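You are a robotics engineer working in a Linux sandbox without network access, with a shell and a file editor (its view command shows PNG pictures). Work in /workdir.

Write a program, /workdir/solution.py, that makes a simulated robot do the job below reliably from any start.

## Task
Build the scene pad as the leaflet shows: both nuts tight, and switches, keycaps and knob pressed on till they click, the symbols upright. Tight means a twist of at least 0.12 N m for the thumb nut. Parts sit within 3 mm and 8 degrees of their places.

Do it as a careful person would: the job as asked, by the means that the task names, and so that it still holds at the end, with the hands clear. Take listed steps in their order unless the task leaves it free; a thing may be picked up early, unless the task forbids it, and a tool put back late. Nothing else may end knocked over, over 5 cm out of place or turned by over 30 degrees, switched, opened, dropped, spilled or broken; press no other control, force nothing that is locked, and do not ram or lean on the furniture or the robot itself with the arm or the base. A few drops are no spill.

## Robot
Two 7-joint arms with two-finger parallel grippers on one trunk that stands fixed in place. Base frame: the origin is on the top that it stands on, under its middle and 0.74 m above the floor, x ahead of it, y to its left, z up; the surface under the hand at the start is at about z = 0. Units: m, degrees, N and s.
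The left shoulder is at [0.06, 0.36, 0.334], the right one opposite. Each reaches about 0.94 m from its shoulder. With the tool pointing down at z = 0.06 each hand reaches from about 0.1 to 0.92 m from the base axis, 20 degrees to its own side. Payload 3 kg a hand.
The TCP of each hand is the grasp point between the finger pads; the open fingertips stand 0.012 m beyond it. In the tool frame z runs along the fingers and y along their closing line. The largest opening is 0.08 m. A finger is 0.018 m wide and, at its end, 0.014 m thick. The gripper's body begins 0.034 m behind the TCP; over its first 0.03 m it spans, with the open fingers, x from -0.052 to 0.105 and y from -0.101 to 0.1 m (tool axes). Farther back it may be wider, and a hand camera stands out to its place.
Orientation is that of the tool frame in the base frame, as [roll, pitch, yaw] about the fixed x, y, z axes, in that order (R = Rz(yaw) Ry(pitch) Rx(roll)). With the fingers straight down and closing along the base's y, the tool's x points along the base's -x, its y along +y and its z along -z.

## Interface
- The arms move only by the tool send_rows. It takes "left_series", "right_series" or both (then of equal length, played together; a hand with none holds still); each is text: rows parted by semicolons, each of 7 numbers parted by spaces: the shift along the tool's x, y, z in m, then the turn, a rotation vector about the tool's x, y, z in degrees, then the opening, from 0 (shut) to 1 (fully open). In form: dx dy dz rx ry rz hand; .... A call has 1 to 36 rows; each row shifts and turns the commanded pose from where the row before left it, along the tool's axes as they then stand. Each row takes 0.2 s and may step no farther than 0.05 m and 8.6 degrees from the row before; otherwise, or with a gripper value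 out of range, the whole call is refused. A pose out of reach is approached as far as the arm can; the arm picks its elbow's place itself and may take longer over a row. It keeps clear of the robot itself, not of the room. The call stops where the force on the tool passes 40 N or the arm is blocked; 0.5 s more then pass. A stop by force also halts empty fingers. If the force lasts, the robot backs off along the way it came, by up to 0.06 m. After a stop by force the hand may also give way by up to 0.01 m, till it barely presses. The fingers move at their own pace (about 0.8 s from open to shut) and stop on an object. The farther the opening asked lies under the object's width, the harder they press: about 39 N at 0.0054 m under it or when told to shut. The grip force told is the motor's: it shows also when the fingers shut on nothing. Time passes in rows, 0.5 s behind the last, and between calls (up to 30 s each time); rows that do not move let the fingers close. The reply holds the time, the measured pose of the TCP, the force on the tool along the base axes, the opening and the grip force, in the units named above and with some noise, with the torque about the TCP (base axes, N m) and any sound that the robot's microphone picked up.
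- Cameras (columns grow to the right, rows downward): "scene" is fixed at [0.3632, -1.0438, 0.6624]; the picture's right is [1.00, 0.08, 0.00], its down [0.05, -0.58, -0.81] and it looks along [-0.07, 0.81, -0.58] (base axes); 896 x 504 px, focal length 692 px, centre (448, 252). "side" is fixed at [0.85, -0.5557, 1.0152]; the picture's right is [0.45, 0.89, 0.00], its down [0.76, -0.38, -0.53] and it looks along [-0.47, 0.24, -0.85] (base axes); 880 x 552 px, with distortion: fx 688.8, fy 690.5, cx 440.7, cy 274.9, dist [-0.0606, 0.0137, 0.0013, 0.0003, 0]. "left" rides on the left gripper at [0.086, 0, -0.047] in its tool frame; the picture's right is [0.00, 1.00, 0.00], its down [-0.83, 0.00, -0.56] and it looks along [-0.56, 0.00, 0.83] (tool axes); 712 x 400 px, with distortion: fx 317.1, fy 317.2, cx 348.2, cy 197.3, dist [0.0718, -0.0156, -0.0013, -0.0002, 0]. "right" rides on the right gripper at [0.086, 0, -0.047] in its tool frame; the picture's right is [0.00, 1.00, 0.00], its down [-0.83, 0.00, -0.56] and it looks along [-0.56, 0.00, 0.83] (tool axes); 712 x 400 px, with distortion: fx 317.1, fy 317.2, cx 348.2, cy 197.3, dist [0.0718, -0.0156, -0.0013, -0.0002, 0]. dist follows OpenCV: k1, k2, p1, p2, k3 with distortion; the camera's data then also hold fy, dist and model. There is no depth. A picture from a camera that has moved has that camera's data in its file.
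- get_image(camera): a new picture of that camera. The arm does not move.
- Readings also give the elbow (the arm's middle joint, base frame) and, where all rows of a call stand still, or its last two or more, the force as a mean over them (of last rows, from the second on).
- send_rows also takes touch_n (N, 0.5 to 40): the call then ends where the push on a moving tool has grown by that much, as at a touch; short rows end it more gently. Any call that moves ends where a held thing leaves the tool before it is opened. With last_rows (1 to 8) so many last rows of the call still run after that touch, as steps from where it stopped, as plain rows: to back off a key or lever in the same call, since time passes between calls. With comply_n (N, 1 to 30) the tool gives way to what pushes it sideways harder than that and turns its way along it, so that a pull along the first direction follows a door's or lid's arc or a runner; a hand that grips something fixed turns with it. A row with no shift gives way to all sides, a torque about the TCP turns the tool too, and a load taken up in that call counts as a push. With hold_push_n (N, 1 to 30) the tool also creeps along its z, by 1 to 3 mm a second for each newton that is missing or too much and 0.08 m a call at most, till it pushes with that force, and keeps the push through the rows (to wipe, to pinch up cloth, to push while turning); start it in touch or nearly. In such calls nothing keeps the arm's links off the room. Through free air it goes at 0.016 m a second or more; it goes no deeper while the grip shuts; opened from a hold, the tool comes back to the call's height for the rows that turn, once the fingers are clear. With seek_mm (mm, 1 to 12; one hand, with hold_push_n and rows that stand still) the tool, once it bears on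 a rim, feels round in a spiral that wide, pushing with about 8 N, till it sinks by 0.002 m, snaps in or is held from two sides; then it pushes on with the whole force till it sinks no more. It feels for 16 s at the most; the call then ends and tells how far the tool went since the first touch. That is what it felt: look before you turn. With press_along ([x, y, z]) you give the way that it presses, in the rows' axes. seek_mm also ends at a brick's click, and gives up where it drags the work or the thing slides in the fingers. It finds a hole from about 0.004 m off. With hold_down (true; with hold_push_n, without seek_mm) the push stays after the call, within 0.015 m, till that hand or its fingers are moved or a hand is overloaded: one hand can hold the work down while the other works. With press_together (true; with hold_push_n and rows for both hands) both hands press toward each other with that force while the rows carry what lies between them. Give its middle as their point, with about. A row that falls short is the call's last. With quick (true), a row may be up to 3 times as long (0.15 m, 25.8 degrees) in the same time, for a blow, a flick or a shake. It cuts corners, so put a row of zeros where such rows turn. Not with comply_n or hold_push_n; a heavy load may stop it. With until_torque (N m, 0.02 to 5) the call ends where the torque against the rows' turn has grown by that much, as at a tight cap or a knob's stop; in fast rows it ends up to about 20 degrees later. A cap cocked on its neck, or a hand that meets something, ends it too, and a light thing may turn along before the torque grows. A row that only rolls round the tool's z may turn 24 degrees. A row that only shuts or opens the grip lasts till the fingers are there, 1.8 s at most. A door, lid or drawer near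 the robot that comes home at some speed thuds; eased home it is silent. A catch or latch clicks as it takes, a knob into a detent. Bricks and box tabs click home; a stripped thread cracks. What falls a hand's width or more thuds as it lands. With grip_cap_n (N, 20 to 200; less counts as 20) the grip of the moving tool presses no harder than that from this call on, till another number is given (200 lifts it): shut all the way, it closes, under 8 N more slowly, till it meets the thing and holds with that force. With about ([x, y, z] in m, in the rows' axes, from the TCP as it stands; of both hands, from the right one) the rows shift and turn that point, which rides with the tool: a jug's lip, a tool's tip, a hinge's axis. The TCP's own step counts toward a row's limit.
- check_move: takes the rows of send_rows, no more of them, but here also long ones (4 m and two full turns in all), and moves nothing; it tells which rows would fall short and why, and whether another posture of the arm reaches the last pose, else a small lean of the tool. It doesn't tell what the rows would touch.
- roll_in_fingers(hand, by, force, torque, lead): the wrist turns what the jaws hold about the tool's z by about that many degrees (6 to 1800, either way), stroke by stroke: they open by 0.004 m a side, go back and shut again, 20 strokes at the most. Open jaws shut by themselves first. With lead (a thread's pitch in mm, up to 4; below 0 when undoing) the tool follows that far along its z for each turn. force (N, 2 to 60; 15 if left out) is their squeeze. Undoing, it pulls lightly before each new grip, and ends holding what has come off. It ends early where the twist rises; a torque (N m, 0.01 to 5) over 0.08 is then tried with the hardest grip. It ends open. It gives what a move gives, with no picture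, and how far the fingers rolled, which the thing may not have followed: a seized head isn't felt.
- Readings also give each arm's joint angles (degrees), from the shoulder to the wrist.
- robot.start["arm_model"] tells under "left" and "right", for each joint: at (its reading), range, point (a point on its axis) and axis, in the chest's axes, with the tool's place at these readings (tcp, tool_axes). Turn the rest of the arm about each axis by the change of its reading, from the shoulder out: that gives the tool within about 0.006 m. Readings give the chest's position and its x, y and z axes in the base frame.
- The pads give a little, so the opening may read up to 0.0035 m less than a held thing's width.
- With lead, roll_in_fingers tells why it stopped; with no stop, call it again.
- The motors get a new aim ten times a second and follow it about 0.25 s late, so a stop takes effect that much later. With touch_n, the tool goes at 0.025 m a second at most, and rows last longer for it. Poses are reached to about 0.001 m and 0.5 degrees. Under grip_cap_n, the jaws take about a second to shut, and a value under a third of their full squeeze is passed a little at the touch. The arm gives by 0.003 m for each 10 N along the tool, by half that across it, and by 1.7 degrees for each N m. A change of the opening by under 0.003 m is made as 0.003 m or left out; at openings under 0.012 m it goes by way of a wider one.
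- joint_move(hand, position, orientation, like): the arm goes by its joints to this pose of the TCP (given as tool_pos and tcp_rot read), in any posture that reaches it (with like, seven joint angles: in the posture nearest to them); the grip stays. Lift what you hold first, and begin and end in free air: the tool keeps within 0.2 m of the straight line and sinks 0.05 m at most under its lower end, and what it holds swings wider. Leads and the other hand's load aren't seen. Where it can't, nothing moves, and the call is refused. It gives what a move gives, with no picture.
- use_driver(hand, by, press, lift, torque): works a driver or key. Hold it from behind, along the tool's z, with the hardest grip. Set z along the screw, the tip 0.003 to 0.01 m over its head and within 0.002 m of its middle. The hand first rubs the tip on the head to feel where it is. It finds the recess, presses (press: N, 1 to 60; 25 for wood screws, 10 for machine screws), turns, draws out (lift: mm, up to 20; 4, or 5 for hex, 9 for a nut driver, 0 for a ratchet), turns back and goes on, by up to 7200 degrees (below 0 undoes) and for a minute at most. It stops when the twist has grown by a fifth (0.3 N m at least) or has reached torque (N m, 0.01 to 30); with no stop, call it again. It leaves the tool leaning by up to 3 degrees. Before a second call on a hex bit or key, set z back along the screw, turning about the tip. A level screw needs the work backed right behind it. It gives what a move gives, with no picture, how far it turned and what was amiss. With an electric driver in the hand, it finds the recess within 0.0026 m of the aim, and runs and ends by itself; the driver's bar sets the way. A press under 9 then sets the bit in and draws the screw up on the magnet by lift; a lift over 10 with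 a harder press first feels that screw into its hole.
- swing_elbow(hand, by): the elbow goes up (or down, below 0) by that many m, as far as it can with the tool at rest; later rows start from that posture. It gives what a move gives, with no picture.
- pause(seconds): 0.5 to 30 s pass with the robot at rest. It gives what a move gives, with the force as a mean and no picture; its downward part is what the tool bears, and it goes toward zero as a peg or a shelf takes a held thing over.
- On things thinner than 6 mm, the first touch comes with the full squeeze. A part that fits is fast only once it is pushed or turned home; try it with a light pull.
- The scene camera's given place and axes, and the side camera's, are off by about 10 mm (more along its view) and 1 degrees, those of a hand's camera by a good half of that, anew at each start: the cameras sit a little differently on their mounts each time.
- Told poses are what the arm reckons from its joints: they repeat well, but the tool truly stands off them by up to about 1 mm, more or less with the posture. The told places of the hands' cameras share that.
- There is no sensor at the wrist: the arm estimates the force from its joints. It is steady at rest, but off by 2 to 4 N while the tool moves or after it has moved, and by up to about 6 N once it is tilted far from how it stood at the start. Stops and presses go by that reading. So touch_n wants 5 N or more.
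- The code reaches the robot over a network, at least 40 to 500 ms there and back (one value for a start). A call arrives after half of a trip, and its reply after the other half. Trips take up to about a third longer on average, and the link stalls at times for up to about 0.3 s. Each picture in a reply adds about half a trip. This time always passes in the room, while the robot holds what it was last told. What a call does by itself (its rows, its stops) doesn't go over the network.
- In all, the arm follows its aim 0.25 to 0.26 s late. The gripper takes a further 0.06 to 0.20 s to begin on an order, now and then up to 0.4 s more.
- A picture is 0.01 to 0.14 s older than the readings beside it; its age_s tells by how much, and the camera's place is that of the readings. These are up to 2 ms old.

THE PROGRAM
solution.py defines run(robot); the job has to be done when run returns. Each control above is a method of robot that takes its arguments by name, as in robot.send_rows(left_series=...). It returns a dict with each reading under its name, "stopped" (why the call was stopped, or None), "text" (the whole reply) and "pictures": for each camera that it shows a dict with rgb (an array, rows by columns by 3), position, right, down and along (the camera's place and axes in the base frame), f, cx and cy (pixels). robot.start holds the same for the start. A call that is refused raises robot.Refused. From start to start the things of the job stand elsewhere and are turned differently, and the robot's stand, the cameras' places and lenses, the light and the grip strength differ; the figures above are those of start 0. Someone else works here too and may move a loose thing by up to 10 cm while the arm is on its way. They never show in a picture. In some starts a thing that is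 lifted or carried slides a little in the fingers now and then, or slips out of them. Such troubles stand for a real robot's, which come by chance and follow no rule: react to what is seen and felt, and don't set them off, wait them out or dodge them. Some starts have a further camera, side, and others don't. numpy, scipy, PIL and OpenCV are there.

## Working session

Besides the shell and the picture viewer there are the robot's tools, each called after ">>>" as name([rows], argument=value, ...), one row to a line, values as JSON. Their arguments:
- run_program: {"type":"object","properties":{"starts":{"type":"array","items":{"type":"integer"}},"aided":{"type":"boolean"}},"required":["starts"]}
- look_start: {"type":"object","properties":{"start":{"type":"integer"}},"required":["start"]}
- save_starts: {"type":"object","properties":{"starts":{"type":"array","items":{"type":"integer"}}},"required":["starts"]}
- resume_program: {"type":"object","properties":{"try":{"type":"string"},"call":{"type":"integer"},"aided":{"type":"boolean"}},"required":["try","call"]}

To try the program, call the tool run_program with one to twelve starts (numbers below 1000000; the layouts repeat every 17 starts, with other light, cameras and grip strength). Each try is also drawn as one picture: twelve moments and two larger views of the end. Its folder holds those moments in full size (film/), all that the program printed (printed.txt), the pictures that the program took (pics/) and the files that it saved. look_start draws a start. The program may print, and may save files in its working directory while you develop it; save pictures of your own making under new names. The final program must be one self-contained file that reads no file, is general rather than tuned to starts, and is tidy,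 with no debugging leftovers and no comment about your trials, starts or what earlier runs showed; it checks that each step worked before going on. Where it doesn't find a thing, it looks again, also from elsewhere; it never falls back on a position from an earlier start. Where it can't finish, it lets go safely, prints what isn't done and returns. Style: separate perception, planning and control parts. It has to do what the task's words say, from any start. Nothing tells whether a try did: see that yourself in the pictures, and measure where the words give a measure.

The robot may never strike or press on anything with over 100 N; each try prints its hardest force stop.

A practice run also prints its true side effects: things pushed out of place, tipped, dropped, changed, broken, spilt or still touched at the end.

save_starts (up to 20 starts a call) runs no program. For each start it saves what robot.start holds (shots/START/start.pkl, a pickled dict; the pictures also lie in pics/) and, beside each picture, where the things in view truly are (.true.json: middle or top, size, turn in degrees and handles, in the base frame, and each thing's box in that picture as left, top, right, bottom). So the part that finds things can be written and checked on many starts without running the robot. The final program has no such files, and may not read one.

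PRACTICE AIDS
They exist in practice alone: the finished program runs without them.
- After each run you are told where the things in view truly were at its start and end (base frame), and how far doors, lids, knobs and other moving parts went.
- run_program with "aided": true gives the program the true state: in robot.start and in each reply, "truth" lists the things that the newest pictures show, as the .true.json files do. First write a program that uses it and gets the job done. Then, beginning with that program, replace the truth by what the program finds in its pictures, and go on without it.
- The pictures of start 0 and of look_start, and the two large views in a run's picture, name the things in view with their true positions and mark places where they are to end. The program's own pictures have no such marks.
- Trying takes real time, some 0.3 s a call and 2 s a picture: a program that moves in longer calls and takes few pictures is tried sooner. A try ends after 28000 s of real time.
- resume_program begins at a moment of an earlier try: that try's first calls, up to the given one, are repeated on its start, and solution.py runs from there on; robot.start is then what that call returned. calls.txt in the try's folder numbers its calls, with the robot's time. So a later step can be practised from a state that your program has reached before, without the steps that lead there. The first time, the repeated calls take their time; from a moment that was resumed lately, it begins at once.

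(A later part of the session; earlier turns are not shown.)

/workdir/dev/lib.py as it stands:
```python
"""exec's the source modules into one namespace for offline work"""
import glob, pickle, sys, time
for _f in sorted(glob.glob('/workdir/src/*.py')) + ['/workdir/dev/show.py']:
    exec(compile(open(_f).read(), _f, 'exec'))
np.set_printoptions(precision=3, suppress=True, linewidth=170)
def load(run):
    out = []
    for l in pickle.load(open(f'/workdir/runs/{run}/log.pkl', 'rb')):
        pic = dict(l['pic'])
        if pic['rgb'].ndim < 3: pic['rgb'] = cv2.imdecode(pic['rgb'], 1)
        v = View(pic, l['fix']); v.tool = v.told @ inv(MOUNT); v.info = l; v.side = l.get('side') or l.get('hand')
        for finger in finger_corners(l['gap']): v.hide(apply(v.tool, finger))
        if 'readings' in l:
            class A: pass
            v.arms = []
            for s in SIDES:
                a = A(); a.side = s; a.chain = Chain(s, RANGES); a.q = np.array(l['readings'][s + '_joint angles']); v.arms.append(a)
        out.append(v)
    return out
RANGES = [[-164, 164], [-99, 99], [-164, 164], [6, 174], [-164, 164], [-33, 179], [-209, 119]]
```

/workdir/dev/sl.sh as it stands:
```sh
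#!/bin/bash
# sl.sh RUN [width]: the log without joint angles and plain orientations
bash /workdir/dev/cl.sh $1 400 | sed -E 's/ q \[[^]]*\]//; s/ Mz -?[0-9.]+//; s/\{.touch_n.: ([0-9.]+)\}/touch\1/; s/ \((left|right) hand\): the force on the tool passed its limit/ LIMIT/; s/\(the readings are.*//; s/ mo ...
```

>>> run_program(starts=[2,3,5,6,7,9,10,14,15,16,1,12])

```text
start 2: the program ran to its end; ended at 174 s after 105 calls; force stops 0; side effects: none; picture: runs/038_start2/film.png
truly, at the start (base frame, m): scene pad board middle [0.162, 0.097, 0.012], turned 126.0 degrees; switch plate middle [0.396, 0.053, 0.015], turned -97.0 degrees; thumb nut middle [0.361, -0.128, 0.006], turned 57.0 degrees; thumb nut middle [0.152, -0.181, 0.006], turned 160.0 degrees; key switch middle [0.055, -0.121, 0.008], turned 6.0 degrees; key switch middle [0.21, -0.261, 0.008], turned -79.0 degrees; key switch middle [0.423, -0.143, 0.008], turned -106.0 degrees; key switch middle [0.195, -0.162, 0.008], turned -18.0 degrees; key switch middle [0.266, -0.37, 0.008], turned -110.0 degrees; key switch middle [0.204, -0.198, 0.008], turned -80.0 degrees; record keycap middle [0.153, -0.262, 0.005], turned 172.0 degrees; play keycap middle [0.324, -0.429, 0.005], turned 5.0 degrees; pause keycap middle [0.101, -0.117, 0.005], turned -40.0 degrees; stop keycap middle [0.409, -0.196, 0.005], turned -161.0 degrees; plus keycap middle [0.225, -0.484, 0.005], turned -136.0 degrees; minus keycap middle [0.333, -0.319, 0.005], turned 127.0 degrees
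truly, at the end (base frame, m): scene pad board middle [0.162, 0.097, 0.012], turned 126.0 degrees; switch plate middle [0.396, 0.053, 0.015], turned -97.0 degrees; thumb nut middle [0.361, -0.128, 0.006], turned 57.0 degrees; thumb nut middle [0.152, -0.181, 0.006], turned 160.0 degrees; key switch middle [0.055, -0.121, 0.008], turned 6.0 degrees; key switch middle [0.21, -0.261, 0.008], turned -79.0 degrees; key switch middle [0.423, -0.143, 0.008], turned -106.0 degrees; key switch middle [0.195, -0.162, 0.008], turned -18.0 degrees; key switch middle [0.266, -0.37, 0.008], turned -110.0 degrees; key switch middle [0.204, -0.198, 0.008], turned -80.0 degrees; record keycap middle [0.155, -0.309, 0.005], turned 149.0 degrees; play keycap middle [0.324, -0.429, 0.005], turned 5.0 degrees; pause keycap middle [0.101, -0.117, 0.005], turned -40.0 degrees; stop keycap middle [0.409, -0.196, 0.005], turned -161.0 degrees; plus keycap middle [0.225, -0.484, 0.005], turned -136.0 degrees; minus keycap middle [0.333, -0.319, 0.005], turned 127.0 degrees
record [ 153. -263.] r 134 left tilt -22 skew -0 off 0.8
Trying another way, as the left hand can't get at the record this way.
record [ 153. -263.] r 134 left tilt -22 skew -0 off 4.2
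Trying another way, as the left hand can't get at the record this way.
record [ 153. -263.] r 134 left tilt -22 skew -0 off 3.8
Setback the record slipped out of the fingers
gone record [ 158. -257.] 3

start 3: the program ran to its end; ended at 146 s after 80 calls; force stops 0; side effects: none; picture: runs/038_start3/film.png
truly, at the start (base frame, m): scene pad board middle [0.197, 0.06, 0.012], turned -17.0 degrees; switch plate middle [0.345, 0.14, 0.015], turned -101.0 degrees; thumb nut middle [0.247, -0.239, 0.006], turned 48.0 degrees; thumb nut middle [0.075, -0.045, 0.006], turned -155.0 degrees; key switch middle [0.317, -0.126, 0.008], turned 77.0 degrees; key switch middle [0.312, -0.197, 0.008], turned -67.0 degrees; key switch middle [0.404, -0.082, 0.008], turned 78.0 degrees; key switch middle [0.185, -0.381, 0.008], turned -132.0 degrees; key switch middle [0.113, -0.141, 0.008], turned -113.0 degrees; key switch middle [0.047, -0.145, 0.008], turned 69.0 degrees; record keycap middle [0.245, -0.475, 0.005], turned -40.0 degrees; play keycap middle [0.307, -0.019, 0.005], turned 54.0 degrees; pause keycap middle [0.092, -0.19, 0.005], turned 51.0 degrees; stop keycap middle [0.358, -0.013, 0.005], turned -138.0 degrees; plus keycap middle [0.373, -0.213, 0.005], turned 123.0 degrees; minus keycap middle [0.33, -0.33, 0.005], turned 24.0 degrees
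truly, at the end (base frame, m): scene pad board middle [0.197, 0.06, 0.012], turned -17.0 degrees; switch plate middle [0.345, 0.14, 0.015], turned -101.0 degrees; thumb nut middle [0.247, -0.239, 0.006], turned 48.0 degrees; thumb nut middle [0.075, -0.045, 0.006], turned -155.0 degrees; key switch middle [0.317, -0.126, 0.008], turned 77.0 degrees; key switch middle [0.312, -0.197, 0.008], turned -67.0 degrees; key switch middle [0.404, -0.082, 0.008], turned 78.0 degrees; key switch middle [0.185, -0.381, 0.008], turned -132.0 degrees; key switch middle [0.113, -0.141, 0.008], turned -113.0 degrees; key switch middle [0.047, -0.145, 0.008], turned 69.0 degrees; record keycap middle [0.245, -0.475, 0.005], turned -40.0 degrees; play keycap middle [0.307, -0.019, 0.005], turned 54.0 degrees; pause keycap middle [0.092, -0.19, 0.005], turned 51.0 degrees; stop keycap middle [0.358, -0.013, 0.005], turned -138.0 degrees; plus keycap middle [0.373, -0.213, 0.005], turned 123.0 degrees; minus keycap middle [0.33, -0.33, 0.005], turned 24.0 degrees
gone knob [ 187. -370.] 0
gone nut [ 78. -43.] 0

start 5: the program ran to its end; ended at 179 s after 94 calls; force stops 0; side effects: none; picture: runs/038_start5/film.png
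truly, at the start (base frame, m): scene pad board middle [0.117, -0.095, 0.012], turned -90.0 degrees; switch plate middle [0.296, 0.035, 0.015], turned -91.0 degrees; thumb nut middle [0.461, -0.039, 0.006], turned 53.0 degrees; thumb nut middle [0.18, 0.123, 0.006], turned -60.0 degrees; key switch middle [0.414, -0.129, 0.008], turned -111.0 degrees; key switch middle [0.199, -0.38, 0.008], turned 108.0 degrees; key switch middle [0.327, -0.375, 0.008], turned 165.0 degrees; key switch middle [0.352, -0.444, 0.008], turned 112.0 degrees; key switch middle [0.424, -0.339, 0.008], turned -159.0 degrees; key switch middle [0.454, -0.255, 0.008], turned -97.0 degrees; record keycap middle [0.364, -0.169, 0.005], turned 87.0 degrees; play keycap middle [0.108, -0.483, 0.005], turned -44.0 degrees; pause keycap middle [0.243, -0.407, 0.005], turned -53.0 degrees; stop keycap middle [0.245, -0.512, 0.005], turned -67.0 degrees; plus keycap middle [0.443, -0.495, 0.005], turned -152.0 degrees; minus keycap middle [0.411, -0.072, 0.005], turned -40.0 degrees
truly, at the end (base frame, m): 
play [ 107. -483.] r 132 right tilt 50 skew 0 off 5.3
Setback the play slipped out of the fingers
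gone play [ 107. -490.] 1

start 6: the program ran to its end; ended at 122 s after 68 calls; force stops 0; side effects: none; picture: runs/038_start6/film.png
truly, at the start (base frame, m): scene pad board middle [0.13, -0.166, 0.012], turned -98.0 degrees; switch plate middle [0.322, 0.006, 0.015], turned -92.0 degrees; thumb nut middle [0.347, -0.54, 0.006], turned -35.0 degrees; thumb nut middle [0.403, 0.05, 0.006], turned -98.0 degrees; key switch middle [0.094, -0.468, 0.008], turned 42.0 degrees; key switch middle [0.376, -0.432, 0.008], turned -113.0 degrees; key switch middle [0.306, -0.518, 0.008], turned -14.0 degrees; key switch middle [0.203, -0.414, 0.008], turned -42.0 degrees; key switch middle [0.402, -0.535, 0.008], turned -12.0 degrees; key switch middle [0.456, -0.507, 0.008], turned 111.0 degrees; record keycap middle [0.24, -0.543, 0.005], turned -154.0 degrees; play keycap middle [0.158, -0.588, 0.005], turned -101.0 degrees; pause keycap middle [0.331, -0.408, 0.005], turned 27.0 degrees; stop keycap middle [0.205, -0.148, 0.005], turned -59.0 degrees; plus keycap middle [0.186, -0.295, 0.005], turned 105.0 degrees; minus keycap middle [0.272, -0.418, 0.005], turned 103.0 degrees
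truly, at the end (base frame, m): scene pad board middle [0.13, -0.166, 0.012], turned -98.0 degrees; switch plate middle [0.322, 0.006, 0.015], turned -92.0 degrees; thumb nut middle [0.347, -0.54, 0.006], turned -35.0 degrees; thumb nut middle [0.403, 0.05, 0.006], turned -98.0 degrees; key switch middle [0.094, -0.468, 0.008], turned 42.0 degrees; key switch middle [0.376, -0.432, 0.008], turned -113.0 degrees; key switch middle [0.306, -0.518, 0.008], turned -14.0 degrees; key switch middle [0.203, -0.414, 0.008], turned -42.0 degrees; key switch middle [0.402, -0.535, 0.008], turned -12.0 degrees; key switch middle [0.456, -0.507, 0.008], turned 111.0 degrees; record keycap middle [0.24, -0.543, 0.005], turned -154.0 degrees; play keycap middle [0.158, -0.588, 0.005], turned -101.0 degrees; pause keycap middle [0.331, -0.408, 0.005], turned 27.0 degrees; stop keycap middle [0.205, -0.148, 0.005], turned -59.0 degrees; plus keycap middle [0.186, -0.295, 0.005], turned 105.0 degrees; minus keycap middle [0.272, -0.418, 0.005], turned 103.0 degrees
gone switch [ 104. -459.] 0

start 7: the program ran to its end; ended at 174 s after 92 calls; force stops 0; side effects: none; picture: runs/038_start7/film.png
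truly, at the start (base frame, m): scene pad board middle [0.155, 0.129, 0.012], turned -154.0 degrees; switch plate middle [0.394, 0.084, 0.015], turned -85.0 degrees; thumb nut middle [0.377, -0.43, 0.006], turned -163.0 degrees; thumb nut middle [0.119, -0.198, 0.006], turned 72.0 degrees; key switch middle [0.195, -0.161, 0.008], turned 14.0 degrees; key switch middle [0.29, -0.012, 0.008], turned -17.0 degrees; key switch middle [0.071, -0.181, 0.008], turned 39.0 degrees; key switch middle [0.282, -0.398, 0.008], turned 129.0 degrees; key switch middle [0.513, -0.462, 0.008], turned 39.0 degrees; key switch middle [0.294, -0.337, 0.008], turned -99.0 degrees; record keycap middle [0.314, -0.298, 0.005], turned 176.0 degrees; play keycap middle [0.197, -0.214, 0.005], turned 79.0 degrees; pause keycap middle [0.128, -0.251, 0.005], turned -96.0 degrees; stop keycap middle [0.388, -0.195, 0.005], turned -29.0 degrees; plus keycap middle [0.256, -0.287, 0.005], turned 24.0 degrees; minus keycap middle [0.452, -0.176, 0.005], turned 18.0 degrees
truly, at the end (base frame, m): scene pad board middle [0.155, 0.129, 0.012], turned -154.0 degrees; switch plate middle [0.394, 0.084, 0.015], turned -85.0 degrees; thumb nut middle [0.377, -0.43, 0.006], turned -163.0 degrees; thumb nut middle [0.119, -0.198, 0.006], turned 72.0 degrees; key switch middle [0.195, -0.161, 0.008], turned 14.0 degrees; key switch middle [0.29, -0.012, 0.008], turned -17.0 degrees; key switch middle [0.071, -0.181, 0.008], turned 39.0 degrees; key switch middle [0.282, -0.398, 0.008], turned 129.0 degrees; key switch middle [0.513, -0.462, 0.008], turned 39.0 degrees; key switch middle [0.294, -0.337, 0.008], turned -99.0 degrees; record keycap middle [0.314, -0.298, 0.005], turned 176.0 degrees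; play keycap middle [0.197, -0.214, 0.005], turned 79.0 degrees; pause keycap middle [0.367, -0.13, 0.005], turned 90.0 degrees; stop keycap middle [0.388, -0.195, 0.005], turned -29.0 degrees; plus keycap middle [0.256, -0.287, 0.005], turned 24.0 degrees; minus keycap middle [0.452, -0.176, 0.005], turned 18.0 degrees
pause [ 126. -251.] r 127 left tilt -33 skew -0 off 3.4
  moved [ -0.8  -0.  180. ]

start 9: the program ran to its end; ended at 119 s after 65 calls; force stops 0; side effects: none; picture: runs/038_start9/film.png
truly, at the start (base frame, m): scene pad board middle [0.07, 0.146, 0.012], turned 97.0 degrees; switch plate middle [0.363, 0.225, 0.015], turned -72.0 degrees; thumb nut middle [0.256, -0.164, 0.006], turned -44.0 degrees; thumb nut middle [0.165, -0.189, 0.006], turned -163.0 degrees; key switch middle [0.057, -0.205, 0.008], turned -146.0 degrees; key switch middle [0.371, -0.14, 0.008], turned 27.0 degrees; key switch middle [0.131, -0.264, 0.008], turned -165.0 degrees; key switch middle [0.373, -0.102, 0.008], turned -18.0 degrees; record keycap middle [0.114, -0.041, 0.005], turned -157.0 degrees; play keycap middle [0.399, -0.204, 0.005], turned -105.0 degrees; pause keycap middle [0.268, -0.24, 0.005], turned -145.0 degrees; stop keycap middle [0.143, -0.001, 0.005], turned 0.0 degrees; plus keycap middle [0.087, -0.082, 0.005], turned 142.0 degrees; volume knob middle [0.154, -0.074, 0.008], turned 25.0 degrees; leaflet middle [0.557, -0.018, 0.133], turned -83.0 degrees; parts rest middle [0.319, 0.211, 0.006], turned -72.0 degrees
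truly, at the end (base frame, m): scene pad board middle [0.07, 0.146, 0.012], turned 97.0 degrees; switch plate middle [0.363, 0.225, 0.015], turned -72.0 degrees; thumb nut middle [0.256, -0.164, 0.006], turned -44.0 degrees; thumb nut middle [0.165, -0.189, 0.006], turned -163.0 degrees; key switch middle [0.057, -0.205, 0.008], turned -146.0 degrees; key switch middle [0.301, -0.175, 0.008], turned 133.0 degrees; key switch middle [0.371, -0.14, 0.008], turned 27.0 degrees; key switch middle [0.131, -0.264, 0.008], turned -165.0 degrees; key switch middle [0.373, -0.102, 0.008], turned -18.0 degrees; key switch middle [0.368, 0.063, 0.008], turned 97.0 degrees; record keycap middle [0.114, -0.041, 0.005], turned -157.0 degrees; play keycap middle [0.399, -0.204, 0.005], turned -105.0 degrees; pause keycap middle [0.268, -0.24, 0.005], turned -145.0 degrees; stop keycap middle [0.143, -0.001, 0.005], turned 0.0 degrees; plus keycap middle [0.087, -0.082, 0.005], turned 142.0 degrees; minus keycap middle [0.251, -0.401, 0.005], turned 71.0 degrees
gone switch [ 131. -265.] 0

start 10: the program ran to its end; ended at 200 s after 104 calls; force stops 0; side effects: none; picture: runs/038_start10/film.png
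truly, at the start (base frame, m): scene pad board middle [0.194, 0.253, 0.016], turned 168.0 degrees; switch plate middle [0.323, 0.208, 0.015], turned -116.0 degrees; thumb nut middle [0.332, 0.069, 0.006], turned 174.0 degrees; thumb nut middle [0.027, -0.161, 0.006], turned -148.0 degrees; key switch middle [0.071, -0.169, 0.008], turned 129.0 degrees; key switch middle [0.131, -0.271, 0.008], turned -152.0 degrees; key switch middle [0.348, -0.305, 0.008], turned 162.0 degrees; key switch middle [0.048, 0.073, 0.008], turned -149.0 degrees; key switch middle [0.362, -0.37, 0.008], turned 118.0 degrees; key switch middle [0.4, 0.072, 0.008], turned -132.0 degrees; record keycap middle [0.211, -0.198, 0.005], turned -107.0 degrees; play keycap middle [0.117, 0.054, 0.005], turned 167.0 degrees; pause keycap middle [0.238, -0.371, 0.005], turned 57.0 degrees; stop keycap middle [0.131, -0.022, 0.005], turned 87.0 degrees; plus keycap middle [0.179, -0.148, 0.005], turned 171.0 degrees; minus keycap middle [0.169, -0.216, 0.005], turned 39.0 degrees
truly, at the end (base frame, m): scene pad board middle [0.194, 0.253, 0.016], turned 168.0 degrees; switch plate middle [0.323, 0.208, 0.015], turned -116.0 degrees; thumb nut middle [0.332, 0.069, 0.006], turned 174.0 degrees; thumb nut middle [0.027, -0.161, 0.006], turned -148.0 degrees; key switch middle [0.071, -0.169, 0.008], turned 129.0 degrees; key switch middle [0.131, -0.271, 0.008], turned -152.0 degrees; key switch middle [0.348, -0.305, 0.008], turned 162.0 degrees; key switch middle [0.314, 0.0, 0.008], turned -180.0 degrees; key switch middle [0.362, -0.37, 0.008], turned 118.0 degrees; key switch middle [0.4, 0.072, 0.008], turned -132.0 degrees; record keycap middle [0.211, -0.198, 0.005], turned -107.0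 degrees; play keycap middle [0.117, 0.054, 0.005], turned 167.0 degrees; pause keycap middle [0.238, -0.371, 0.005], turned 57.0 degrees; stop keycap middle [0.131, -0.022, 0.005], turned 87.0 degrees; plus keycap middle [0.179, -0.148, 0.005], turned 171.0 degrees; minus keycap middle [0.169, -0.216, 0.005], turned 39.0 degrees
gone switch [ 137. -269.] 0
switch [48. 72.] r 136 right tilt -22 skew -0 off 0.7
  moved [-1.   0.   0.1]

start 14: the program ran to its end; ended at 121 s after 67 calls; force stops 0; side effects: none; picture: runs/038_start14/film.png
truly, at the start (base frame, m): scene pad board middle [0.184, 0.051, 0.022], turned -121.0 degrees; switch plate middle [0.31, 0.058, 0.015], turned -85.0 degrees; thumb nut middle [0.294, -0.379, 0.006], turned -91.0 degrees; thumb nut middle [0.391, 0.002, 0.006], turned -133.0 degrees; key switch middle [0.351, -0.07, 0.008], turned -151.0 degrees; key switch middle [0.346, -0.329, 0.008], turned 44.0 degrees; key switch middle [0.178, -0.077, 0.008], turned -30.0 degrees; key switch middle [0.357, -0.381, 0.008], turned -143.0 degrees; key switch middle [0.075, -0.211, 0.008], turned -1.0 degrees; record keycap middle [0.364, -0.134, 0.005], turned -80.0 degrees; play keycap middle [0.432, -0.392, 0.005], turned 91.0 degrees; pause keycap middle [0.345, -0.244, 0.005], turned -57.0 degrees; stop keycap middle [0.114, -0.255, 0.005], turned 84.0 degrees; plus keycap middle [0.354, -0.468, 0.005], turned 92.0 degrees; minus keycap middle [0.108, -0.168, 0.005], turned -69.0 degrees; volume knob middle [0.261, -0.461, 0.008], turned -26.0 degrees
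truly, at the end (base frame, m): scene pad board middle [0.184, 0.051, 0.022], turned -121.0 degrees; switch plate middle [0.31, 0.058, 0.015], turned -85.0 degrees; thumb nut middle [0.294, -0.379, 0.006], turned -91.0 degrees; thumb nut middle [0.391, 0.002, 0.006], turned -133.0 degrees; key switch middle [0.351, -0.07, 0.008], turned -151.0 degrees; key switch middle [0.346, -0.329, 0.008], turned 44.0 degrees; key switch middle [0.178, -0.077, 0.008], turned -30.0 degrees; key switch middle [0.357, -0.381, 0.008], turned -143.0 degrees; key switch middle [0.075, -0.211, 0.008], turned -1.0 degrees; record keycap middle [0.364, -0.134, 0.005], turned -80.0 degrees; play keycap middle [0.432, -0.392, 0.005], turned 91.0 degrees; pause keycap middle [0.345, -0.244, 0.005], turned -57.0 degrees; stop keycap middle [0.114, -0.255, 0.005], turned 84.0 degrees; plus keycap middle [0.354, -0.468, 0.005], turned 92.0 degrees; minus keycap middle [0.108, -0.168, 0.005], turned -69.0 degrees; volume knob middle [0.261, -0.461, 0.008], turned -26.0 degrees
gone knob [ 116. -246.] 0

start 15: the program ran to its end; ended at 195 s after 137 calls; force stops 0; side effects: none; picture: runs/038_start15/film.png
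truly, at the start (base frame, m): scene pad board middle [0.316, 0.431, 0.017], turned -166.0 degrees; switch plate middle [0.458, 0.341, 0.015], turned -166.0 degrees; thumb nut middle [0.06, 0.235, 0.006], turned 98.0 degrees; thumb nut middle [0.129, 0.151, 0.006], turned -57.0 degrees; key switch middle [0.305, -0.093, 0.008], turned 131.0 degrees; key switch middle [0.082, 0.1, 0.008], turned -129.0 degrees; key switch middle [0.264, -0.118, 0.008], turned -96.0 degrees; key switch middle [0.18, 0.025, 0.008], turned -58.0 degrees; key switch middle [0.425, 0.193, 0.008], turned 131.0 degrees; key switch middle [0.224, 0.244, 0.008], turned 162.0 degrees; record keycap middle [0.146, -0.037, 0.005], turned 165.0 degrees; play keycap middle [0.02, 0.111, 0.005], turned 145.0 degrees; pause keycap middle [0.393, 0.125, 0.005], turned 86.0 degrees; stop keycap middle [0.231, 0.318, 0.005], turned -21.0 degrees; plus keycap middle [0.128, 0.081, 0.005], turned -15.0 degrees; minus keycap middle [0.097, 0.007, 0.005], turned -151.0 degrees
truly, at the end (base frame, m): scene pad board middle [0.316, 0.431, 0.017], turned -166.0 degrees; switch plate middle [0.458, 0.341, 0.015], turned -166.0 degrees; thumb nut middle [0.06, 0.235, 0.006], turned 98.0 degrees; thumb nut middle [0.129, 0.151, 0.006], turned -57.0 degrees; key switch middle [0.305, -0.093, 0.008], turned 131.0 degrees; key switch middle [0.082, 0.1, 0.008], turned -129.0 degrees; key switch middle [0.264, -0.118, 0.008], turned -96.0 degrees; key switch middle [0.18, 0.025, 0.008], turned -58.0 degrees; key switch middle [0.425, 0.193, 0.008], turned 131.0 degrees; key switch middle [0.224, 0.244, 0.008], turned 162.0 degrees; record keycap middle [0.146, -0.037, 0.005], turned 165.0 degrees; play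 keycap middle [0.02, 0.111, 0.005], turned 145.0 degrees; pause keycap middle [0.393, 0.125, 0.005], turned 86.0 degrees; stop keycap middle [0.231, 0.318, 0.005], turned -21.0 degrees; plus keycap middle [0.128, 0.081, 0.005], turned -15.0 degrees; minus keycap middle [0.097, 0.007, 0.005], turned -151.0 degrees
nut [ 59. 237.] r 123 right tilt -22 skew -15 off 5.3
Setback the nut isn't where it was
nut [ 58. 237.] r 123 right tilt -22 skew -0 off 5.3
Trying another way, as the right hand can't get at the nut this way.
nut [ 58. 236.] r 124 right tilt -22 skew -15 off 5.3
Trying another way, as the right hand can't get at the nut this way.
nut [ 58. 236.] r 124 left tilt 50 skew 15 off 1.8
Trying another way, as the left hand was stopped while lining up.
nut [ 58. 236.] r 124 right tilt -22 skew -15 off 5.3
Setback the nut isn't where it was
nut [ 59. 236.] r 124 right tilt -22 skew -15 off 5.3
Trying another way, as the right hand can't get at the nut this way.

start 16: the program ran to its end; ended at 166 s after 114 calls; force stops 0; side effects: none; picture: runs/038_start16/film.png
truly, at the start (base frame, m): scene pad board middle [0.35, -0.05, 0.012], turned -91.0 degrees; switch plate middle [0.23, -0.019, 0.015], turned -109.0 degrees; thumb nut middle [0.096, -0.162, 0.006], turned 121.0 degrees; thumb nut middle [0.094, -0.215, 0.006], turned -49.0 degrees; key switch middle [0.352, -0.352, 0.008], turned 42.0 degrees; key switch middle [0.23, -0.383, 0.008], turned -173.0 degrees; key switch middle [0.151, -0.22, 0.008], turned -169.0 degrees; key switch middle [0.346, -0.264, 0.008], turned 170.0 degrees; key switch middle [0.185, -0.226, 0.008], turned -85.0 degrees; record keycap middle [0.144, -0.265, 0.005], turned -50.0 degrees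; play keycap middle [0.368, -0.471, 0.005], turned 19.0 degrees; pause keycap middle [0.443, -0.259, 0.005], turned 15.0 degrees; stop keycap middle [0.203, -0.349, 0.005], turned 10.0 degrees; plus keycap middle [0.217, -0.571, 0.005], turned 12.0 degrees; minus keycap middle [0.448, -0.163, 0.005], turned 128.0 degrees; volume knob middle [0.417, -0.532, 0.008], turned -13.0 degrees
truly, at the end (base frame, m): scene pad board middle [0.35, -0.05, 0.012], turned -91.0 degrees; switch plate middle [0.23, -0.019, 0.015], turned -109.0 degrees; thumb nut middle [0.096, -0.162, 0.006], turned 121.0 degrees; thumb nut middle [0.094, -0.215, 0.006], turned -49.0 degrees; key switch middle [0.352, -0.352, 0.008], turned 42.0 degrees; key switch middle [0.23, -0.383, 0.008], turned -173.0 degrees; key switch middle [0.268, -0.504, 0.008], turned -152.0 degrees; key switch middle [0.151, -0.22, 0.008], turned -169.0 degrees; key switch middle [0.346, -0.264, 0.008], turned 170.0 degrees; key switch middle [0.185, -0.226, 0.008], turned -85.0 degrees; record keycap middle [0.144, -0.265, 0.005], turned -50.0 degrees; play keycap middle [0.368, -0.471, 0.005], turned 19.0 degrees; pause keycap middle [0.443, -0.259, 0.005], turned 15.0 degrees; stop keycap middle [0.203, -0.349, 0.005], turned 10.0 degrees; plus keycap middle [0.217, -0.571, 0.005], turned 12.0 degrees; minus keycap middle [0.448, -0.163, 0.005], turned 128.0 degrees
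record [ 143. -266.] r 125 left tilt -22 skew -0 off 3.8
Trying another way, as the left hand can't get at the record this way.
record [ 143. -266.] r 125 left tilt -22 skew 11 off 3.8
Trying another way, as the left hand can't get at the record this way.
record [ 143. -266.] r 125 left tilt -22 skew -0 off 6.8
Setback the record isn't where it was
record [ 143. -266.] r 125 left tilt -22 skew -0 off 6.8
Setback the record isn't where it was
record [ 143. -266.] r 126 left tilt -22 skew -0 off 6.8
Setback the record isn't where it was
record [ 143. -266.] r 125 left tilt -22 skew -0 off 6.8
Trying another way, as the left hand can't get at the record this way.

start 1: the program ran to its end; ended at 181 s after 102 calls; force stops 0; side effects: none; picture: runs/038_start1/film.png
truly, at the start (base frame, m): scene pad board middle [0.281, 0.378, 0.012], turned 52.0 degrees; switch plate middle [0.5, 0.301, 0.015], turned -134.0 degrees; thumb nut middle [0.325, 0.075, 0.006], turned -156.0 degrees; thumb nut middle [0.174, 0.118, 0.006], turned 171.0 degrees; key switch middle [0.375, 0.085, 0.008], turned 2.0 degrees; key switch middle [0.269, -0.013, 0.008], turned 82.0 degrees; key switch middle [0.112, 0.059, 0.008], turned -19.0 degrees; key switch middle [0.201, 0.23, 0.008], turned -178.0 degrees; record keycap middle [0.385, 0.286, 0.005], turned -98.0 degrees; play keycap middle [0.172, -0.02, 0.005], turned -25.0 degrees; pause keycap middle [0.144, -0.055, 0.005], turned -37.0 degrees; stop keycap middle [0.209, -0.055, 0.005], turned 101.0 degrees; plus keycap middle [0.398, 0.187, 0.005], turned 166.0 degrees; minus keycap middle [0.198, 0.303, 0.005], turned -107.0 degrees; volume knob middle [0.063, 0.052, 0.008], turned -125.0 degrees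; leaflet middle [0.583, 0.047, 0.133], turned -143.0 degrees
truly, at the end (base frame, m): scene pad board middle [0.281, 0.378, 0.012], turned 52.0 degrees; switch plate middle [0.5, 0.301, 0.015], turned -134.0 degrees; thumb nut middle [0.325, 0.075, 0.006], turned -156.0 degrees; thumb nut middle [0.174, 0.118, 0.006], turned 171.0 degrees; key switch middle [0.375, 0.085, 0.008], turned 2.0 degrees; key switch middle [0.269, -0.013, 0.008], turned 82.0 degrees; key switch middle [0.112, 0.059, 0.008], turned -19.0 degrees; key switch middle [0.374, -0.107, 0.008], turned -153.0 degrees; key switch middle [0.213, -0.16, 0.008], turned -15.0 degrees; key switch middle [0.201, 0.23, 0.008], turned -178.0 degrees; record keycap middle [0.385, 0.286, 0.005], turned -98.0 degrees; play keycap middle [0.172, -0.02, 0.005], turned -25.0 degrees; pause keycap middle [0.144, -0.055, 0.005], turned -37.0 degrees; stop keycap middle [0.209, -0.055, 0.005], turned 101.0 degrees; plus keycap middle [0.398, 0.187, 0.005], turned 166.0 degrees; minus keycap middle [0.198, 0.303, 0.005], turned -107.0 degrees
knob [62. 50.] r 129 right tilt 43 skew -45 off 6.0
  moved [   0.2   -0.1 -135. ]

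start 12: the program ran to its end; ended at 180 s after 100 calls; force stops 0; side effects: none; picture: runs/038_start12/film.png
truly, at the start (base frame, m): scene pad board middle [0.066, 0.212, 0.012], turned -153.0 degrees; switch plate middle [0.286, 0.228, 0.015], turned -88.0 degrees; thumb nut middle [0.259, -0.267, 0.006], turned 157.0 degrees; thumb nut middle [0.204, -0.306, 0.006], turned 109.0 degrees; key switch middle [0.083, -0.083, 0.008], turned 100.0 degrees; key switch middle [0.123, -0.062, 0.008], turned -73.0 degrees; key switch middle [0.065, 0.052, 0.008], turned 24.0 degrees; key switch middle [0.322, -0.198, 0.008], turned -61.0 degrees; key switch middle [0.253, -0.178, 0.008], turned -29.0 degrees; key switch middle [0.038, -0.199, 0.008], turned -11.0 degrees; record keycap middle [0.267, -0.224, 0.005], turned -87.0 degrees; play keycap middle [0.321, -0.041, 0.005], turned 93.0 degrees; pause keycap middle [0.247, -0.36, 0.005], turned -7.0 degrees; stop keycap middle [0.267, -0.131, 0.005], turned 14.0 degrees; plus keycap middle [0.361, -0.229, 0.005], turned 42.0 degrees; minus keycap middle [0.313, -0.321, 0.005], turned -115.0 degrees
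truly, at the end (base frame, m): scene pad board middle [0.066, 0.212, 0.012], turned -153.0 degrees; switch plate middle [0.286, 0.228, 0.015], turned -88.0 degrees; thumb nut middle [0.259, -0.267, 0.006], turned 157.0 degrees; thumb nut middle [0.204, -0.306, 0.006], turned 109.0 degrees; key switch middle [0.083, -0.083, 0.008], turned 100.0 degrees; key switch middle [0.123, -0.062, 0.008], turned -73.0 degrees; key switch middle [0.318, 0.041, 0.008], turned 80.0 degrees; key switch middle [0.322, -0.198, 0.008], turned -61.0 degrees; key switch middle [0.253, -0.178, 0.008], turned -29.0 degrees; key switch middle [0.038, -0.199, 0.008], turned -11.0 degrees; record keycap middle [0.267, -0.224, 0.005], turned -87.0 degrees; play keycap middle [0.321, -0.041, 0.005], turned 93.0 degrees; pause keycap middle [0.247, -0.36, 0.005], turned -7.0 degrees; stop keycap middle [0.267, -0.131, 0.005], turned 14.0 degrees; plus keycap middle [0.361, -0.229, 0.005], turned 42.0 degrees; minus keycap middle [0.313, -0.321, 0.005], turned -115.0 degrees
switch [63. 52.] r 132 right tilt 43 skew -11 off 6.7
  moved [  1.8  -3.6 -10.4]
```

```bash
cd /workdir; cat dev/cl.sh dev/v.py dev/vm.py; bash dev/sl.sh 038_start2 200 | sed -n '/TODO/,$p' | grep -v "fit <genexpr>" | cut -c1-190 | head -90; grep -n "check_move" runs/038_start2/calls.txt | cut -c1-300
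```

```text
#!/bin/bash
# cl.sh RUN : the log with shortened lines
grep -v "picture [0-9]*$" /workdir/runs/$1/log.txt | sed -E 's/ dq \[[^]]*\]//; s/stopped in row/STOP/; s/ \((left|right) hand\): the force on the tool changed by as much as was asked//; s/ -?0\.00 -?0\.00 / /g; s/\{.grip_cap_n.: 40\}/grip/; s/, / /g; s/  +/ /g' | cut -c1-${2:-200}
exec(open('/workdir/dev/lib.py').read())
V=load(sys.argv[1]); ims=[]
for n in map(int,sys.argv[2:]):
    im=V[n].rgb.astype(np.uint8).copy(); cv2.putText(im,str(n),(5,20),0,0.7,(255,255,0),2); ims.append(im)
    T=V[n].info.get('truth')
contact_sheet(ims,'/workdir/tmp/v.png',2)
exec(open('/workdir/dev/lib.py').read())
# vm.py RUN n.. : close-ups of the lower middle of pictures (the held part)
V=load(sys.argv[1]); ims=[]
for n in map(int,sys.argv[2:]):
    im=cv2.resize(V[n].rgb[200:400,218:478],None,fx=2,fy=2,interpolation=cv2.INTER_CUBIC).clip(0,255).astype(np.uint8).copy(); cv2.putText(im,str(n),(5,20),0,0.7,(255,255,0),2); ims.append(im)
contact_sheet(ims,'/workdir/tmp/v.png',3)
TODO [('record' array([ 158. -257. 0.]))]
> recover () 
> examine (record [157.93 -257.30 0.00 | 0.00]) 
< outlook (left [ 80.39 30.752 -1.743 117.645 28.398 26.618 -81. ]) 0.2s
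 #64 122.6 r joint [206.4 -203.7 744.6] [179.9 -21.9 -133.0] F [0.6 0.5 -1.3] gap 40.0 
 #65 124.4 l joint [376.3 68.0 631.9] [-171.6 -9.4 111.0] F [0.2 -0.2 1.4] gap 40.0 
 #66 127.4 l joint [174.7 -240.0 81.8] [179.9 13.6 45.1] F [0.8 0.1 1.6] gap 40.0 
 discover record 21 [152.92 -263.49 -0.06 | 81.56] 1.00/71 from [156.97 -259.85 0.00 | 0.00]
< examine [152.92 -263.49 -0.06 | 81.56] 0.4s
< aside (Plan(47 l [5.42 -0.00 15.57 | 180.00 22.00 -0.00]) Plan(53 l [8.42 -0.00 15.57 | 180.00 22.00 -0.00]) Plan(56 l [5.42 -0.00 15.57 | 180.00 22.00 -0.00]) ..14) 0.3s
< out_of_corner (Plan(47 l [5.42 -0.00 15.57 | 180.00 22.00 -0.00]) Plan(53 l [8.42 -0.00 15.57 | 180.00 22.00 -0.00]) Plan(56 l [5.42 -0.00 15.57 | 180.00 22.00 -0.00]) ..14) 0.7s
> try_to_take (record [152.92 -263.49 -0.06 | 81.56] Plan(47 l [5.42 -0.00 15.57 | 180.00 22.00 -0.00])) 
> take (record [152.92 -263.49 -0.06 | 81.56] Plan(47 l [5.42 -0.00 15.57 | 180.00 22.00 -0.00])) 
 #68 129.8 l 3 rows [179.2 -236.1 104.0] [179.9 13.6 45.2] F [-0.1 0.0 0.7] gap 40.0 
 #69 131.4 l joint [159.6 -218.3 114.8] [179.7 22.1 81.4] F [0.9 0.4 0.9] gap 40.0 
 #70 132.6 l 1 rows grip [159.7 -218.3 114.7] [179.7 22.1 81.4] F [0.9 0.3 0.8] gap 30.0 
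 fit locate symbol_edges record [22] [153.99 -262.86 0.10 | 81.29] 1.00/16 moved [0.33 -0.04 0.07 | -0.00]
! SETBACK in take the left hand can't get at the record this way
< try_to_take False 0.1s
> recover () 
> examine (record [157.93 -257.30 0.00 | 0.00]) 
< outlook (left [ 80.39 30.752 -1.743 117.645 28.398 26.618 -81. ]) 0.1s
 #72 134.7 l joint [175.4 -240.6 81.5] [179.8 13.9 44.9] F [-0.5 1.2 1.4] gap 30.0 
 discover record 23 [153.02 -263.23 -0.03 | 81.71] 1.00/72 from [157.33 -258.57 0.00 | 0.00]
< examine [153.02 -263.23 -0.03 | 81.71] 0.3s
< aside (Plan(48 l [0.42 -0.00 15.57 | 180.00 22.00 -0.00]) Plan(52 l [8.42 -0.00 15.57 | 180.00 22.00 -0.00]) Plan(55 l [5.32 -1.03 15.57 | 180.00 22.00 -11.00]) ..14) 0.2s
< out_of_corner (Plan(48 l [0.42 -0.00 15.57 | 180.00 22.00 -0.00]) Plan(52 l [8.42 -0.00 15.57 | 180.00 22.00 -0.00]) Plan(55 l [5.32 -1.03 15.57 | 180.00 22.00 -11.00]) ..14) 0.7s
> try_to_take (record [153.02 -263.23 -0.03 | 81.71] Plan(48 l [0.42 -0.00 15.57 | 180.00 22.00 -0.00])) 
> take (record [153.02 -263.23 -0.03 | 81.71] Plan(48 l [0.42 -0.00 15.57 | 180.00 22.00 -0.00])) 
 #74 137.1 l 3 rows [179.3 -236.1 104.3] [179.7 13.9 45.0] F [0.4 0.3 0.2] gap 30.0 
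 #75 138.6 l joint [158.9 -223.3 115.2] [179.8 22.1 81.6] F [0.8 0.2 1.5] gap 30.0 
 #76 139.4 l 1 rows grip [158.9 -223.3 115.1] [179.9 22.2 81.7] F [0.5 0.8 1.2] gap 30.0 
 fit locate symbol_edges record [24] [154.13 -262.78 0.23 | 81.51] 1.00/16 moved [0.26 -0.04 0.05 | -0.00]
! SETBACK in take the left hand can't get at the record this way
< try_to_take False 0.1s
> recover () 
> examine (record [157.93 -257.30 0.00 | 0.00]) 
< outlook (left [ 80.39 30.752 -1.743 117.645 28.398 26.618 -81. ]) 0.2s
 #78 141.6 l joint [175.4 -240.3 82.0] [179.9 14.0 44.8] F [0.2 0.7 1.6] gap 30.0 
 discover record 25 [153.00 -263.49 -0.09 | 81.18] 1.00/72 from [157.36 -259.29 0.00 | 0.00]
< examine [153.00 -263.49 -0.09 | 81.18] 0.3s
< aside (Plan(52 l [8.42 -0.00 15.57 | 180.00 22.00 -0.00]) Plan(55 l [5.32 -1.03 15.57 | 180.00 22.00 -11.00]) Plan(60 l [8.42 -0.00 15.57 | 180.00 22.00 -0.00]) ..14) 0.2s
< out_of_corner (Plan(52 l [8.42 -0.00 15.57 | 180.00 22.00 -0.00]) Plan(55 l [5.32 -1.03 15.57 | 180.00 22.00 -11.00]) Plan(60 l [8.42 -0.00 15.57 | 180.00 22.00 -0.00]) ..14) 0.7s
> try_to_take (record [153.00 -263.49 -0.09 | 81.18] Plan(52 l [8.42 -0.00 15.57 | 180.00 22.00 -0.00])) 
> take (record [153.00 -263.49 -0.09 | 81.18] Plan(52 l [8.42 -0.00 15.57 | 180.00 22.00 -0.00])) 
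 #80 143.9 l 3 rows [178.6 -236.2 103.8] [179.9 14.0 44.9] F [0.7 -0.2 0.5] gap 30.0 
 #81 145.3 l joint [160.9 -215.3 114.7] [-180.0 22.1 81.2] F [1.1 -0.4 2.5] gap 30.0 
 #82 146.2 l 1 rows grip [160.4 -215.2 114.6] [-180.0 22.1 81.0] F [1.1 -0.5 2.8] gap 30.0 
 fit locate symbol_edges record [26] [153.96 -262.82 0.27 | 81.13] 1.00/16 moved [0.32 -0.01 0.08 | -0.00]
 #84 148.3 l 5 rows [154.5 -254.3 48.7] [-180.0 22.1 81.0] F [-0.4 0.6 1.7] gap 30.0 
 fit locate symbol_edges record [27] [154.20 -262.10 0.79 | 0.02 0.00 80.16] 1.00/16 moved [-0.15 0.00 -0.13 | 0.00]
 #86 149.7 l 2 rows [155.0 -253.4 34.8] [179.9 22.1 80.2] F [1.2 0.1 1.7] gap 30.0 
 #87 151.3 l 5 rows [154.7 -253.3 32.2] [179.9 22.1 80.2] F [1.2 0.7 2.6] gap 30.0 
 #88 155.4 l 19 rows touch5 [154.0 -253.8 14.8] [180.0 22.1 80.2] F [-0.1 2.3 2.9] gap 30.0 STOP 17
 #89 156.8 l 4 rows touch5 [154.0 -253.7 14.8] [180.0 22.1 80.2] F [0.0 2.3 3.0] gap 30.0 STOP 3
< touch True 0.0s
 #90 157.8 l 2 rows [153.9 -253.7 15.7] [179.9 22.1 80.2] F [-0.3 1.8 1.9] gap 30.0 
 #91 158.9 l 1 rows grip [154.0 -253.9 16.4] [-180.0 22.1 79.7] F [0.0 0.8 3.7] gap 16.5 
 #92 159.8 l 4 rows [154.8 -254.7 23.8] [179.9 22.2 79.7] F [0.3 0.7 1.0] gap 0.0 STOP 3 (left hand): the held thing left the tool; the commanded pose is now the measured one
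 #93 161.1 r pause {'seconds': 0.6} [206.4 -203.3 744.4] [179.9 -21.9 -132.9] F [-0.1 1.0 0.2] gap 40.0 
! SETBACK in take the record slipped out of the fingers
> recover () 
 #94 163.3 l 8 rows [161.6 -218.3 115.1] [-180.0 22.1 79.7] F [-0.3 -0.3 -0.1] gap 0.0 
> examine (record [157.93 -257.30 0.00 | 0.00]) 
< outlook (left [ 80.39 30.752 -1.743 117.645 28.398 26.618 -81. ]) 0.2s
 #95 164.9 l joint [175.0 -240.3 81.5] [-180.0 13.6 45.0] F [0.1 1.0 2.0] gap 0.0 
> examine (switch [157.93 -257.30 0.00 | 0.00]) 
< outlook (left [ 80.39 30.752 -1.743 117.645 28.398 26.618 -81. ]) 0.1s
 #97 166.6 l 3 rows [179.1 -236.7 103.6] [179.9 13.7 45.2] F [1.3 -0.2 1.6] gap 0.0 
 #98 167.6 l joint [175.1 -240.2 82.0] [179.9 13.7 45.2] F [0.2 0.4 2.8] gap 0.0 
> recover () 
 #100 169.2 l 3 rows [179.2 -236.4 104.0] [179.9 13.7 45.2] F [0.7 0.0 0.7] gap 0.0 
 #101 171.9 l joint [301.2 -66.6 497.9] [-151.0 -3.2 92.9] F [0.9 0.6 1.6] gap 0.0 
 #102 173.9 l joint [206.1 203.5 744.3] [180.0 -22.0 133.2] F [1.8 0.0 1.4] gap 0.0 
72:72 133.1 s check_move
79:79 139.9 s check_move
86:86 146.7 s check_move
```

```bash
cd /workdir; bash dev/sl.sh 038_start5 200 | sed -n '/TODO/,$p' | grep -v "fit <genexpr>\|< aside\|< out_of\|> try_to" | cut -c1-170 | head -40; grep -n "picture" runs/038_start5/log.txt | tail -9
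```

```text
TODO [('play' array([ 107. -490. 0.]))]
> recover () 
> examine (play [107.42 -489.99 0.00 | 0.00]) 
< outlook (right [ -42.698 14.8 -42.552 159.893 -153.59 -25.451 -21.) 0.1s
 #65 124.4 r joint [454.5 -332.3 128.8] [-179.2 -21.0 -23.9] F [0.4 -0.6 0.8] gap 40.0 
 #66 127.1 r joint [107.2 -514.2 82.5] [-179.9 13.7 -90.2] F [1.0 1.5 -0.2] gap 40.0 
 discover play 21 [107.47 -482.84 -0.68 | 0.00 -0.01 -44.95] 0.97/77 from [108.46 -489.96 0.00 | 0.00]
< examine [107.47 -482.84 -0.68 | 0.00 -0.01 -44.95] 0.5s
> take (play [107.47 -482.84 -0.68 | 0.00 -0.01 -44.95] Plan(79 r [4.16 0.00 15.56 | 180.00 -50.00 180.00])) 
 #68 129.9 r 3 rows [107.1 -518.9 103.4] [180.0 13.7 -90.0] F [0.4 0.3 1.2] gap 40.0 
 #69 133.2 r joint [177.1 -703.7 88.4] [-171.1 -31.3 -173.7] F [1.2 1.7 -0.2] gap 40.0 
 #70 135.3 r joint [169.6 -544.3 84.9] [-179.8 -49.8 134.9] F [-1.1 -0.5 1.5] gap 40.0 
 #71 136.9 r 1 rows grip [169.4 -544.5 84.8] [-179.9 -49.8 135.0] F [-1.0 -0.4 1.5] gap 28.9 
 fit locate symbol_edges play [22] [107.23 -484.31 -0.71 | -0.01 0.00 -43.74] 1.00/21 moved [0.04 0.09 0.13 | -0.78]
 #73 139.2 r 6 rows [110.4 -485.8 32.9] [-179.9 -50.1 136.5] F [-0.2 0.3 1.5] gap 28.9 
 fit locate symbol_edges play [23] [107.97 -484.97 -0.49 | -0.03 -0.00 -43.73] 1.00/21 moved [-0.19 0.13 0.18 | -0.78]
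 #75 140.7 r 2 rows [111.7 -487.5 32.7] [-179.9 -50.1 136.5] F [0.2 3.1 1.2] gap 28.9 
 #76 142.3 r 5 rows [110.5 -486.8 31.2] [-179.9 -50.1 137.0] F [0.3 1.6 1.6] gap 28.9 
 #77 146.4 r 19 rows touch5 [110.7 -487.2 14.9] [180.0 -50.1 137.0] F [1.0 0.5 1.7] gap 28.9 STOP 17
 #78 147.6 r 5 rows touch5 [110.6 -487.1 14.9] [-179.9 -50.1 137.0] F [1.1 0.4 1.7] gap 28.9 STOP 2
< touch True 0.0s
 #79 148.6 r 2 rows [110.7 -487.0 15.9] [-179.9 -50.1 137.0] F [0.7 1.2 0.3] gap 28.9 
 #80 150.1 r 1 rows grip [110.7 -487.0 15.9] [-179.9 -50.1 137.0] F [0.6 1.2 0.5] gap 16.6 
 #81 151.6 r 4 rows [110.8 -487.1 28.0] [-179.9 -50.1 137.0] F [0.7 -0.2 -1.2] gap 16.6 
 #82 153.6 r 7 rows [160.8 -533.1 85.5] [-179.9 -50.1 137.0] F [-0.2 2.7 -0.8] gap 16.6 
 fit recognise symbol_edges play [24] [157.56 -531.04 69.64 | -0.02 -0.02 -43.54] 1.00/21 moved [-0.32 0.01 -0.01 | -0.59]
< try_to_take True 0.4s
> set_down ([380.84 -11.60 0.00 | 89.89]) 
 #84 160.1 r 28 rows [361.0 31.0 84.7] [-179.7 -50.1 -99.4] F [0.0 -0.2 0.9] gap 0.0 heard: thud / STOP 26 (right hand): the held thing left the tool; the commanded pose 
 #85 161.4 r pause {'seconds': 0.6} [361.0 31.0 84.6] [-179.7 -50.1 -99.4] F [-0.3 0.4 1.0] gap 0.0 
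! SETBACK in set_down the play slipped out of the fingers
> recover () 
> examine (play [107.42 -489.99 0.00 | 0.00]) 
< outlook (right [ -42.698 14.8 -42.552 159.893 -153.59 -25.451 -21.) 0.1s
 #86 164.6 r joint [472.4 -113.9 180.4] [-148.4 -23.2 -47.0] F [0.4 2.8 0.4] gap 0.0 
 #87 166.6 r joint [380.3 -450.1 90.9] [-167.9 -9.2 -63.7] F [0.4 1.1 0.4] gap 0.0 
 #88 168.6 r joint [106.9 -513.6 82.0] [180.0 13.7 -90.0] F [1.1 -0.5 0.1] gap 0.0 
> recover () 
 #90 170.1 r 3 rows [107.5 -519.3 103.6] [179.9 13.7 -89.9] F [1.0 1.2 1.6] gap 0.0 
 #91 172.8 r joint [423.2 -769.1 235.1] [-142.7 -39.0 -119.5] F [0.6 0.5 0.7] gap 0.0 
76:   #56 picture 17
80:   #59 picture 18
84:   #62 picture 19
87:   #64 picture 20
94:   #67 picture 21
105:   #72 picture 22
111:   #74 picture 23
125:   #83 picture 24
138:   #89 picture 25
```

```bash
cd /workdir; for s in 3 6 9 10 14; do echo == $s; grep -A14 "^TODO" runs/038_start$s/log.txt | grep "TODO\|discover\|outlook" | cut -c1-150; done; for s in 15 16; do echo == $s; grep -B5 "isn't where" runs/038_start$s/log.txt | grep "picture\|fit locate\|SETBACK" | cut -c1-150; done; grep -B7 "lining up" runs/038_start15/log.txt | cut -c1-420
```

```text
== 3
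TODO [('knob', array([ 187., -370.,    0.])), ('nut', array([ 78., -43.,   0.]))]
< outlook (left, [ 39.771  77.531  64.141  66.295 -52.785  70.59  -85.   ]) 0.1s
< outlook (left, [ 39.771  77.531  64.141  66.295 -52.785  70.59  -85.   ]) 0.2s
  discover stop 22 [186.73 -381.76 0.28 | -0.00 0.00 47.86] 0.30/76 from [196.31 -378.97 0.00 | 0.00 0.00 0.00]
== 6
TODO [('switch', array([ 104., -459.,    0.]))]
< outlook None 0.1s
< outlook None 0.1s
== 9
TODO [('switch', array([ 131., -265.,    0.]))]
< outlook None 0.1s
< outlook None 0.1s
== 10
TODO [('switch', array([ 137., -269.,    0.])), ('switch', array([51., 72.,  0.]))]
< outlook None 0.2s
< outlook None 0.1s
< outlook (right, [  22.148   33.584   59.388  138.039  -32.732   40.601 -117.) 0.3s
  discover switch 23 [47.63 71.86 0.08 | -0.00 0.00 30.89] 0.87/52 from [51.27 72.12 0.00 | 0.00 0.00 0.00]
== 14
TODO [('knob', array([ 116., -246.,    0.]))]
< outlook None 0.2s
< outlook None 0.2s
== 15
  fit locate nut_marks [22] [58.55 236.11 -0.10 | 0.00 0.00 13.00] 0.78/18 moved [-0.02 -0.14 0.07 | 0.00 -0.00 -0.00]
   #75 picture 23
  fit locate nut_marks [23] [58.54 236.25 0.00 | 0.00 0.00 13.00] 0.00/0 moved [0.00 0.00 0.00 | 0.00 0.00 -0.00]
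! SETBACK in take the nut isn't where it was
  fit locate nut_marks [32] [58.36 236.16 0.05 | 0.00 -0.00 10.72] 0.86/14 moved [-0.48 -0.22 0.08 | 0.00 -0.00 -0.00]
   #119 picture 33
  fit locate nut_marks [33] [58.78 236.46 0.00 | 0.00 0.00 10.72] 0.00/0 moved [-0.00 0.00 0.00 | 0.00 0.00 -0.00]
! SETBACK in take the nut isn't where it was
== 16
   #81 picture 24
  fit locate symbol_edges record [24] [142.29 -266.77 -0.03 | 0.00 0.00 39.54] 0.00/0 moved [0.00 0.00 0.00 | 0.00 0.00 -0.00]
! SETBACK in take the record isn't where it was
   #90 picture 27
  fit locate symbol_edges record [27] [142.37 -266.69 -0.04 | 0.00 0.00 38.28] 0.00/0 moved [0.00 0.00 -0.00 | 0.00 0.00 0.00]
! SETBACK in take the record isn't where it was
   #99 picture 30
  fit locate symbol_edges record [30] [142.54 -266.86 -0.02 | 0.00 0.00 41.18] 0.00/0 moved [-0.00 -0.00 -0.00 | -0.00 0.00 -0.00]
! SETBACK in take the record isn't where it was
   #104 picture 30
  fit <genexpr> nut_edges [30] [59.46 234.32 0.07 | 0.00 -0.00 28.75] 1.00/36 moved [0.45 0.01 0.07 | 0.00 -0.00 2.16]
  fit <genexpr> nut_edges [30] [59.46 234.32 0.07 | 0.00 0.00 12.35] 1.00/36 moved [0.43 0.14 0.07 | 0.00 0.00 1.76]
  fit <genexpr> nut_edges [30] [59.44 234.33 0.08 | -0.00 -0.00 17.93] 1.00/36 moved [0.44 0.08 0.08 | -0.00 -0.00 -0.67]
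  fit locate nut_marks [30] [59.45 234.30 -0.05 | 0.00 -0.00 28.75] 1.00/36 moved [-0.02 -0.02 -0.11 | 0.00 -0.00 -0.00]
   #105 160.0 l 3 rows  [65.3, 229.7, 32.5] [179.7, -50.0, 130.6] q [65, 14, 6, 169, 20, 47, 1]  F [1.6, 1.5, 3.1] Mz 0.36 gap 29.6 left hand out of reach, approached as far as the arm can: row 2 (row 2: the arm would meet the robot's body; short by 0.001 m and 3.0 degrees)
   #106 160.8 l 5 rows  [65.2, 229.6, 32.5] [179.7, -50.0, 130.5] q [65, 14, 6, 169, 20, 47, 1]  F [1.6, 1.6, 3.1] Mz 0.36 gap 29.6 left hand out of reach, approached as far as the arm can: row 1 (row 1: the arm would meet the robot's body; short by 0.003 m and 3.0 degrees)
! SETBACK in take the left hand was stopped while lining up
```

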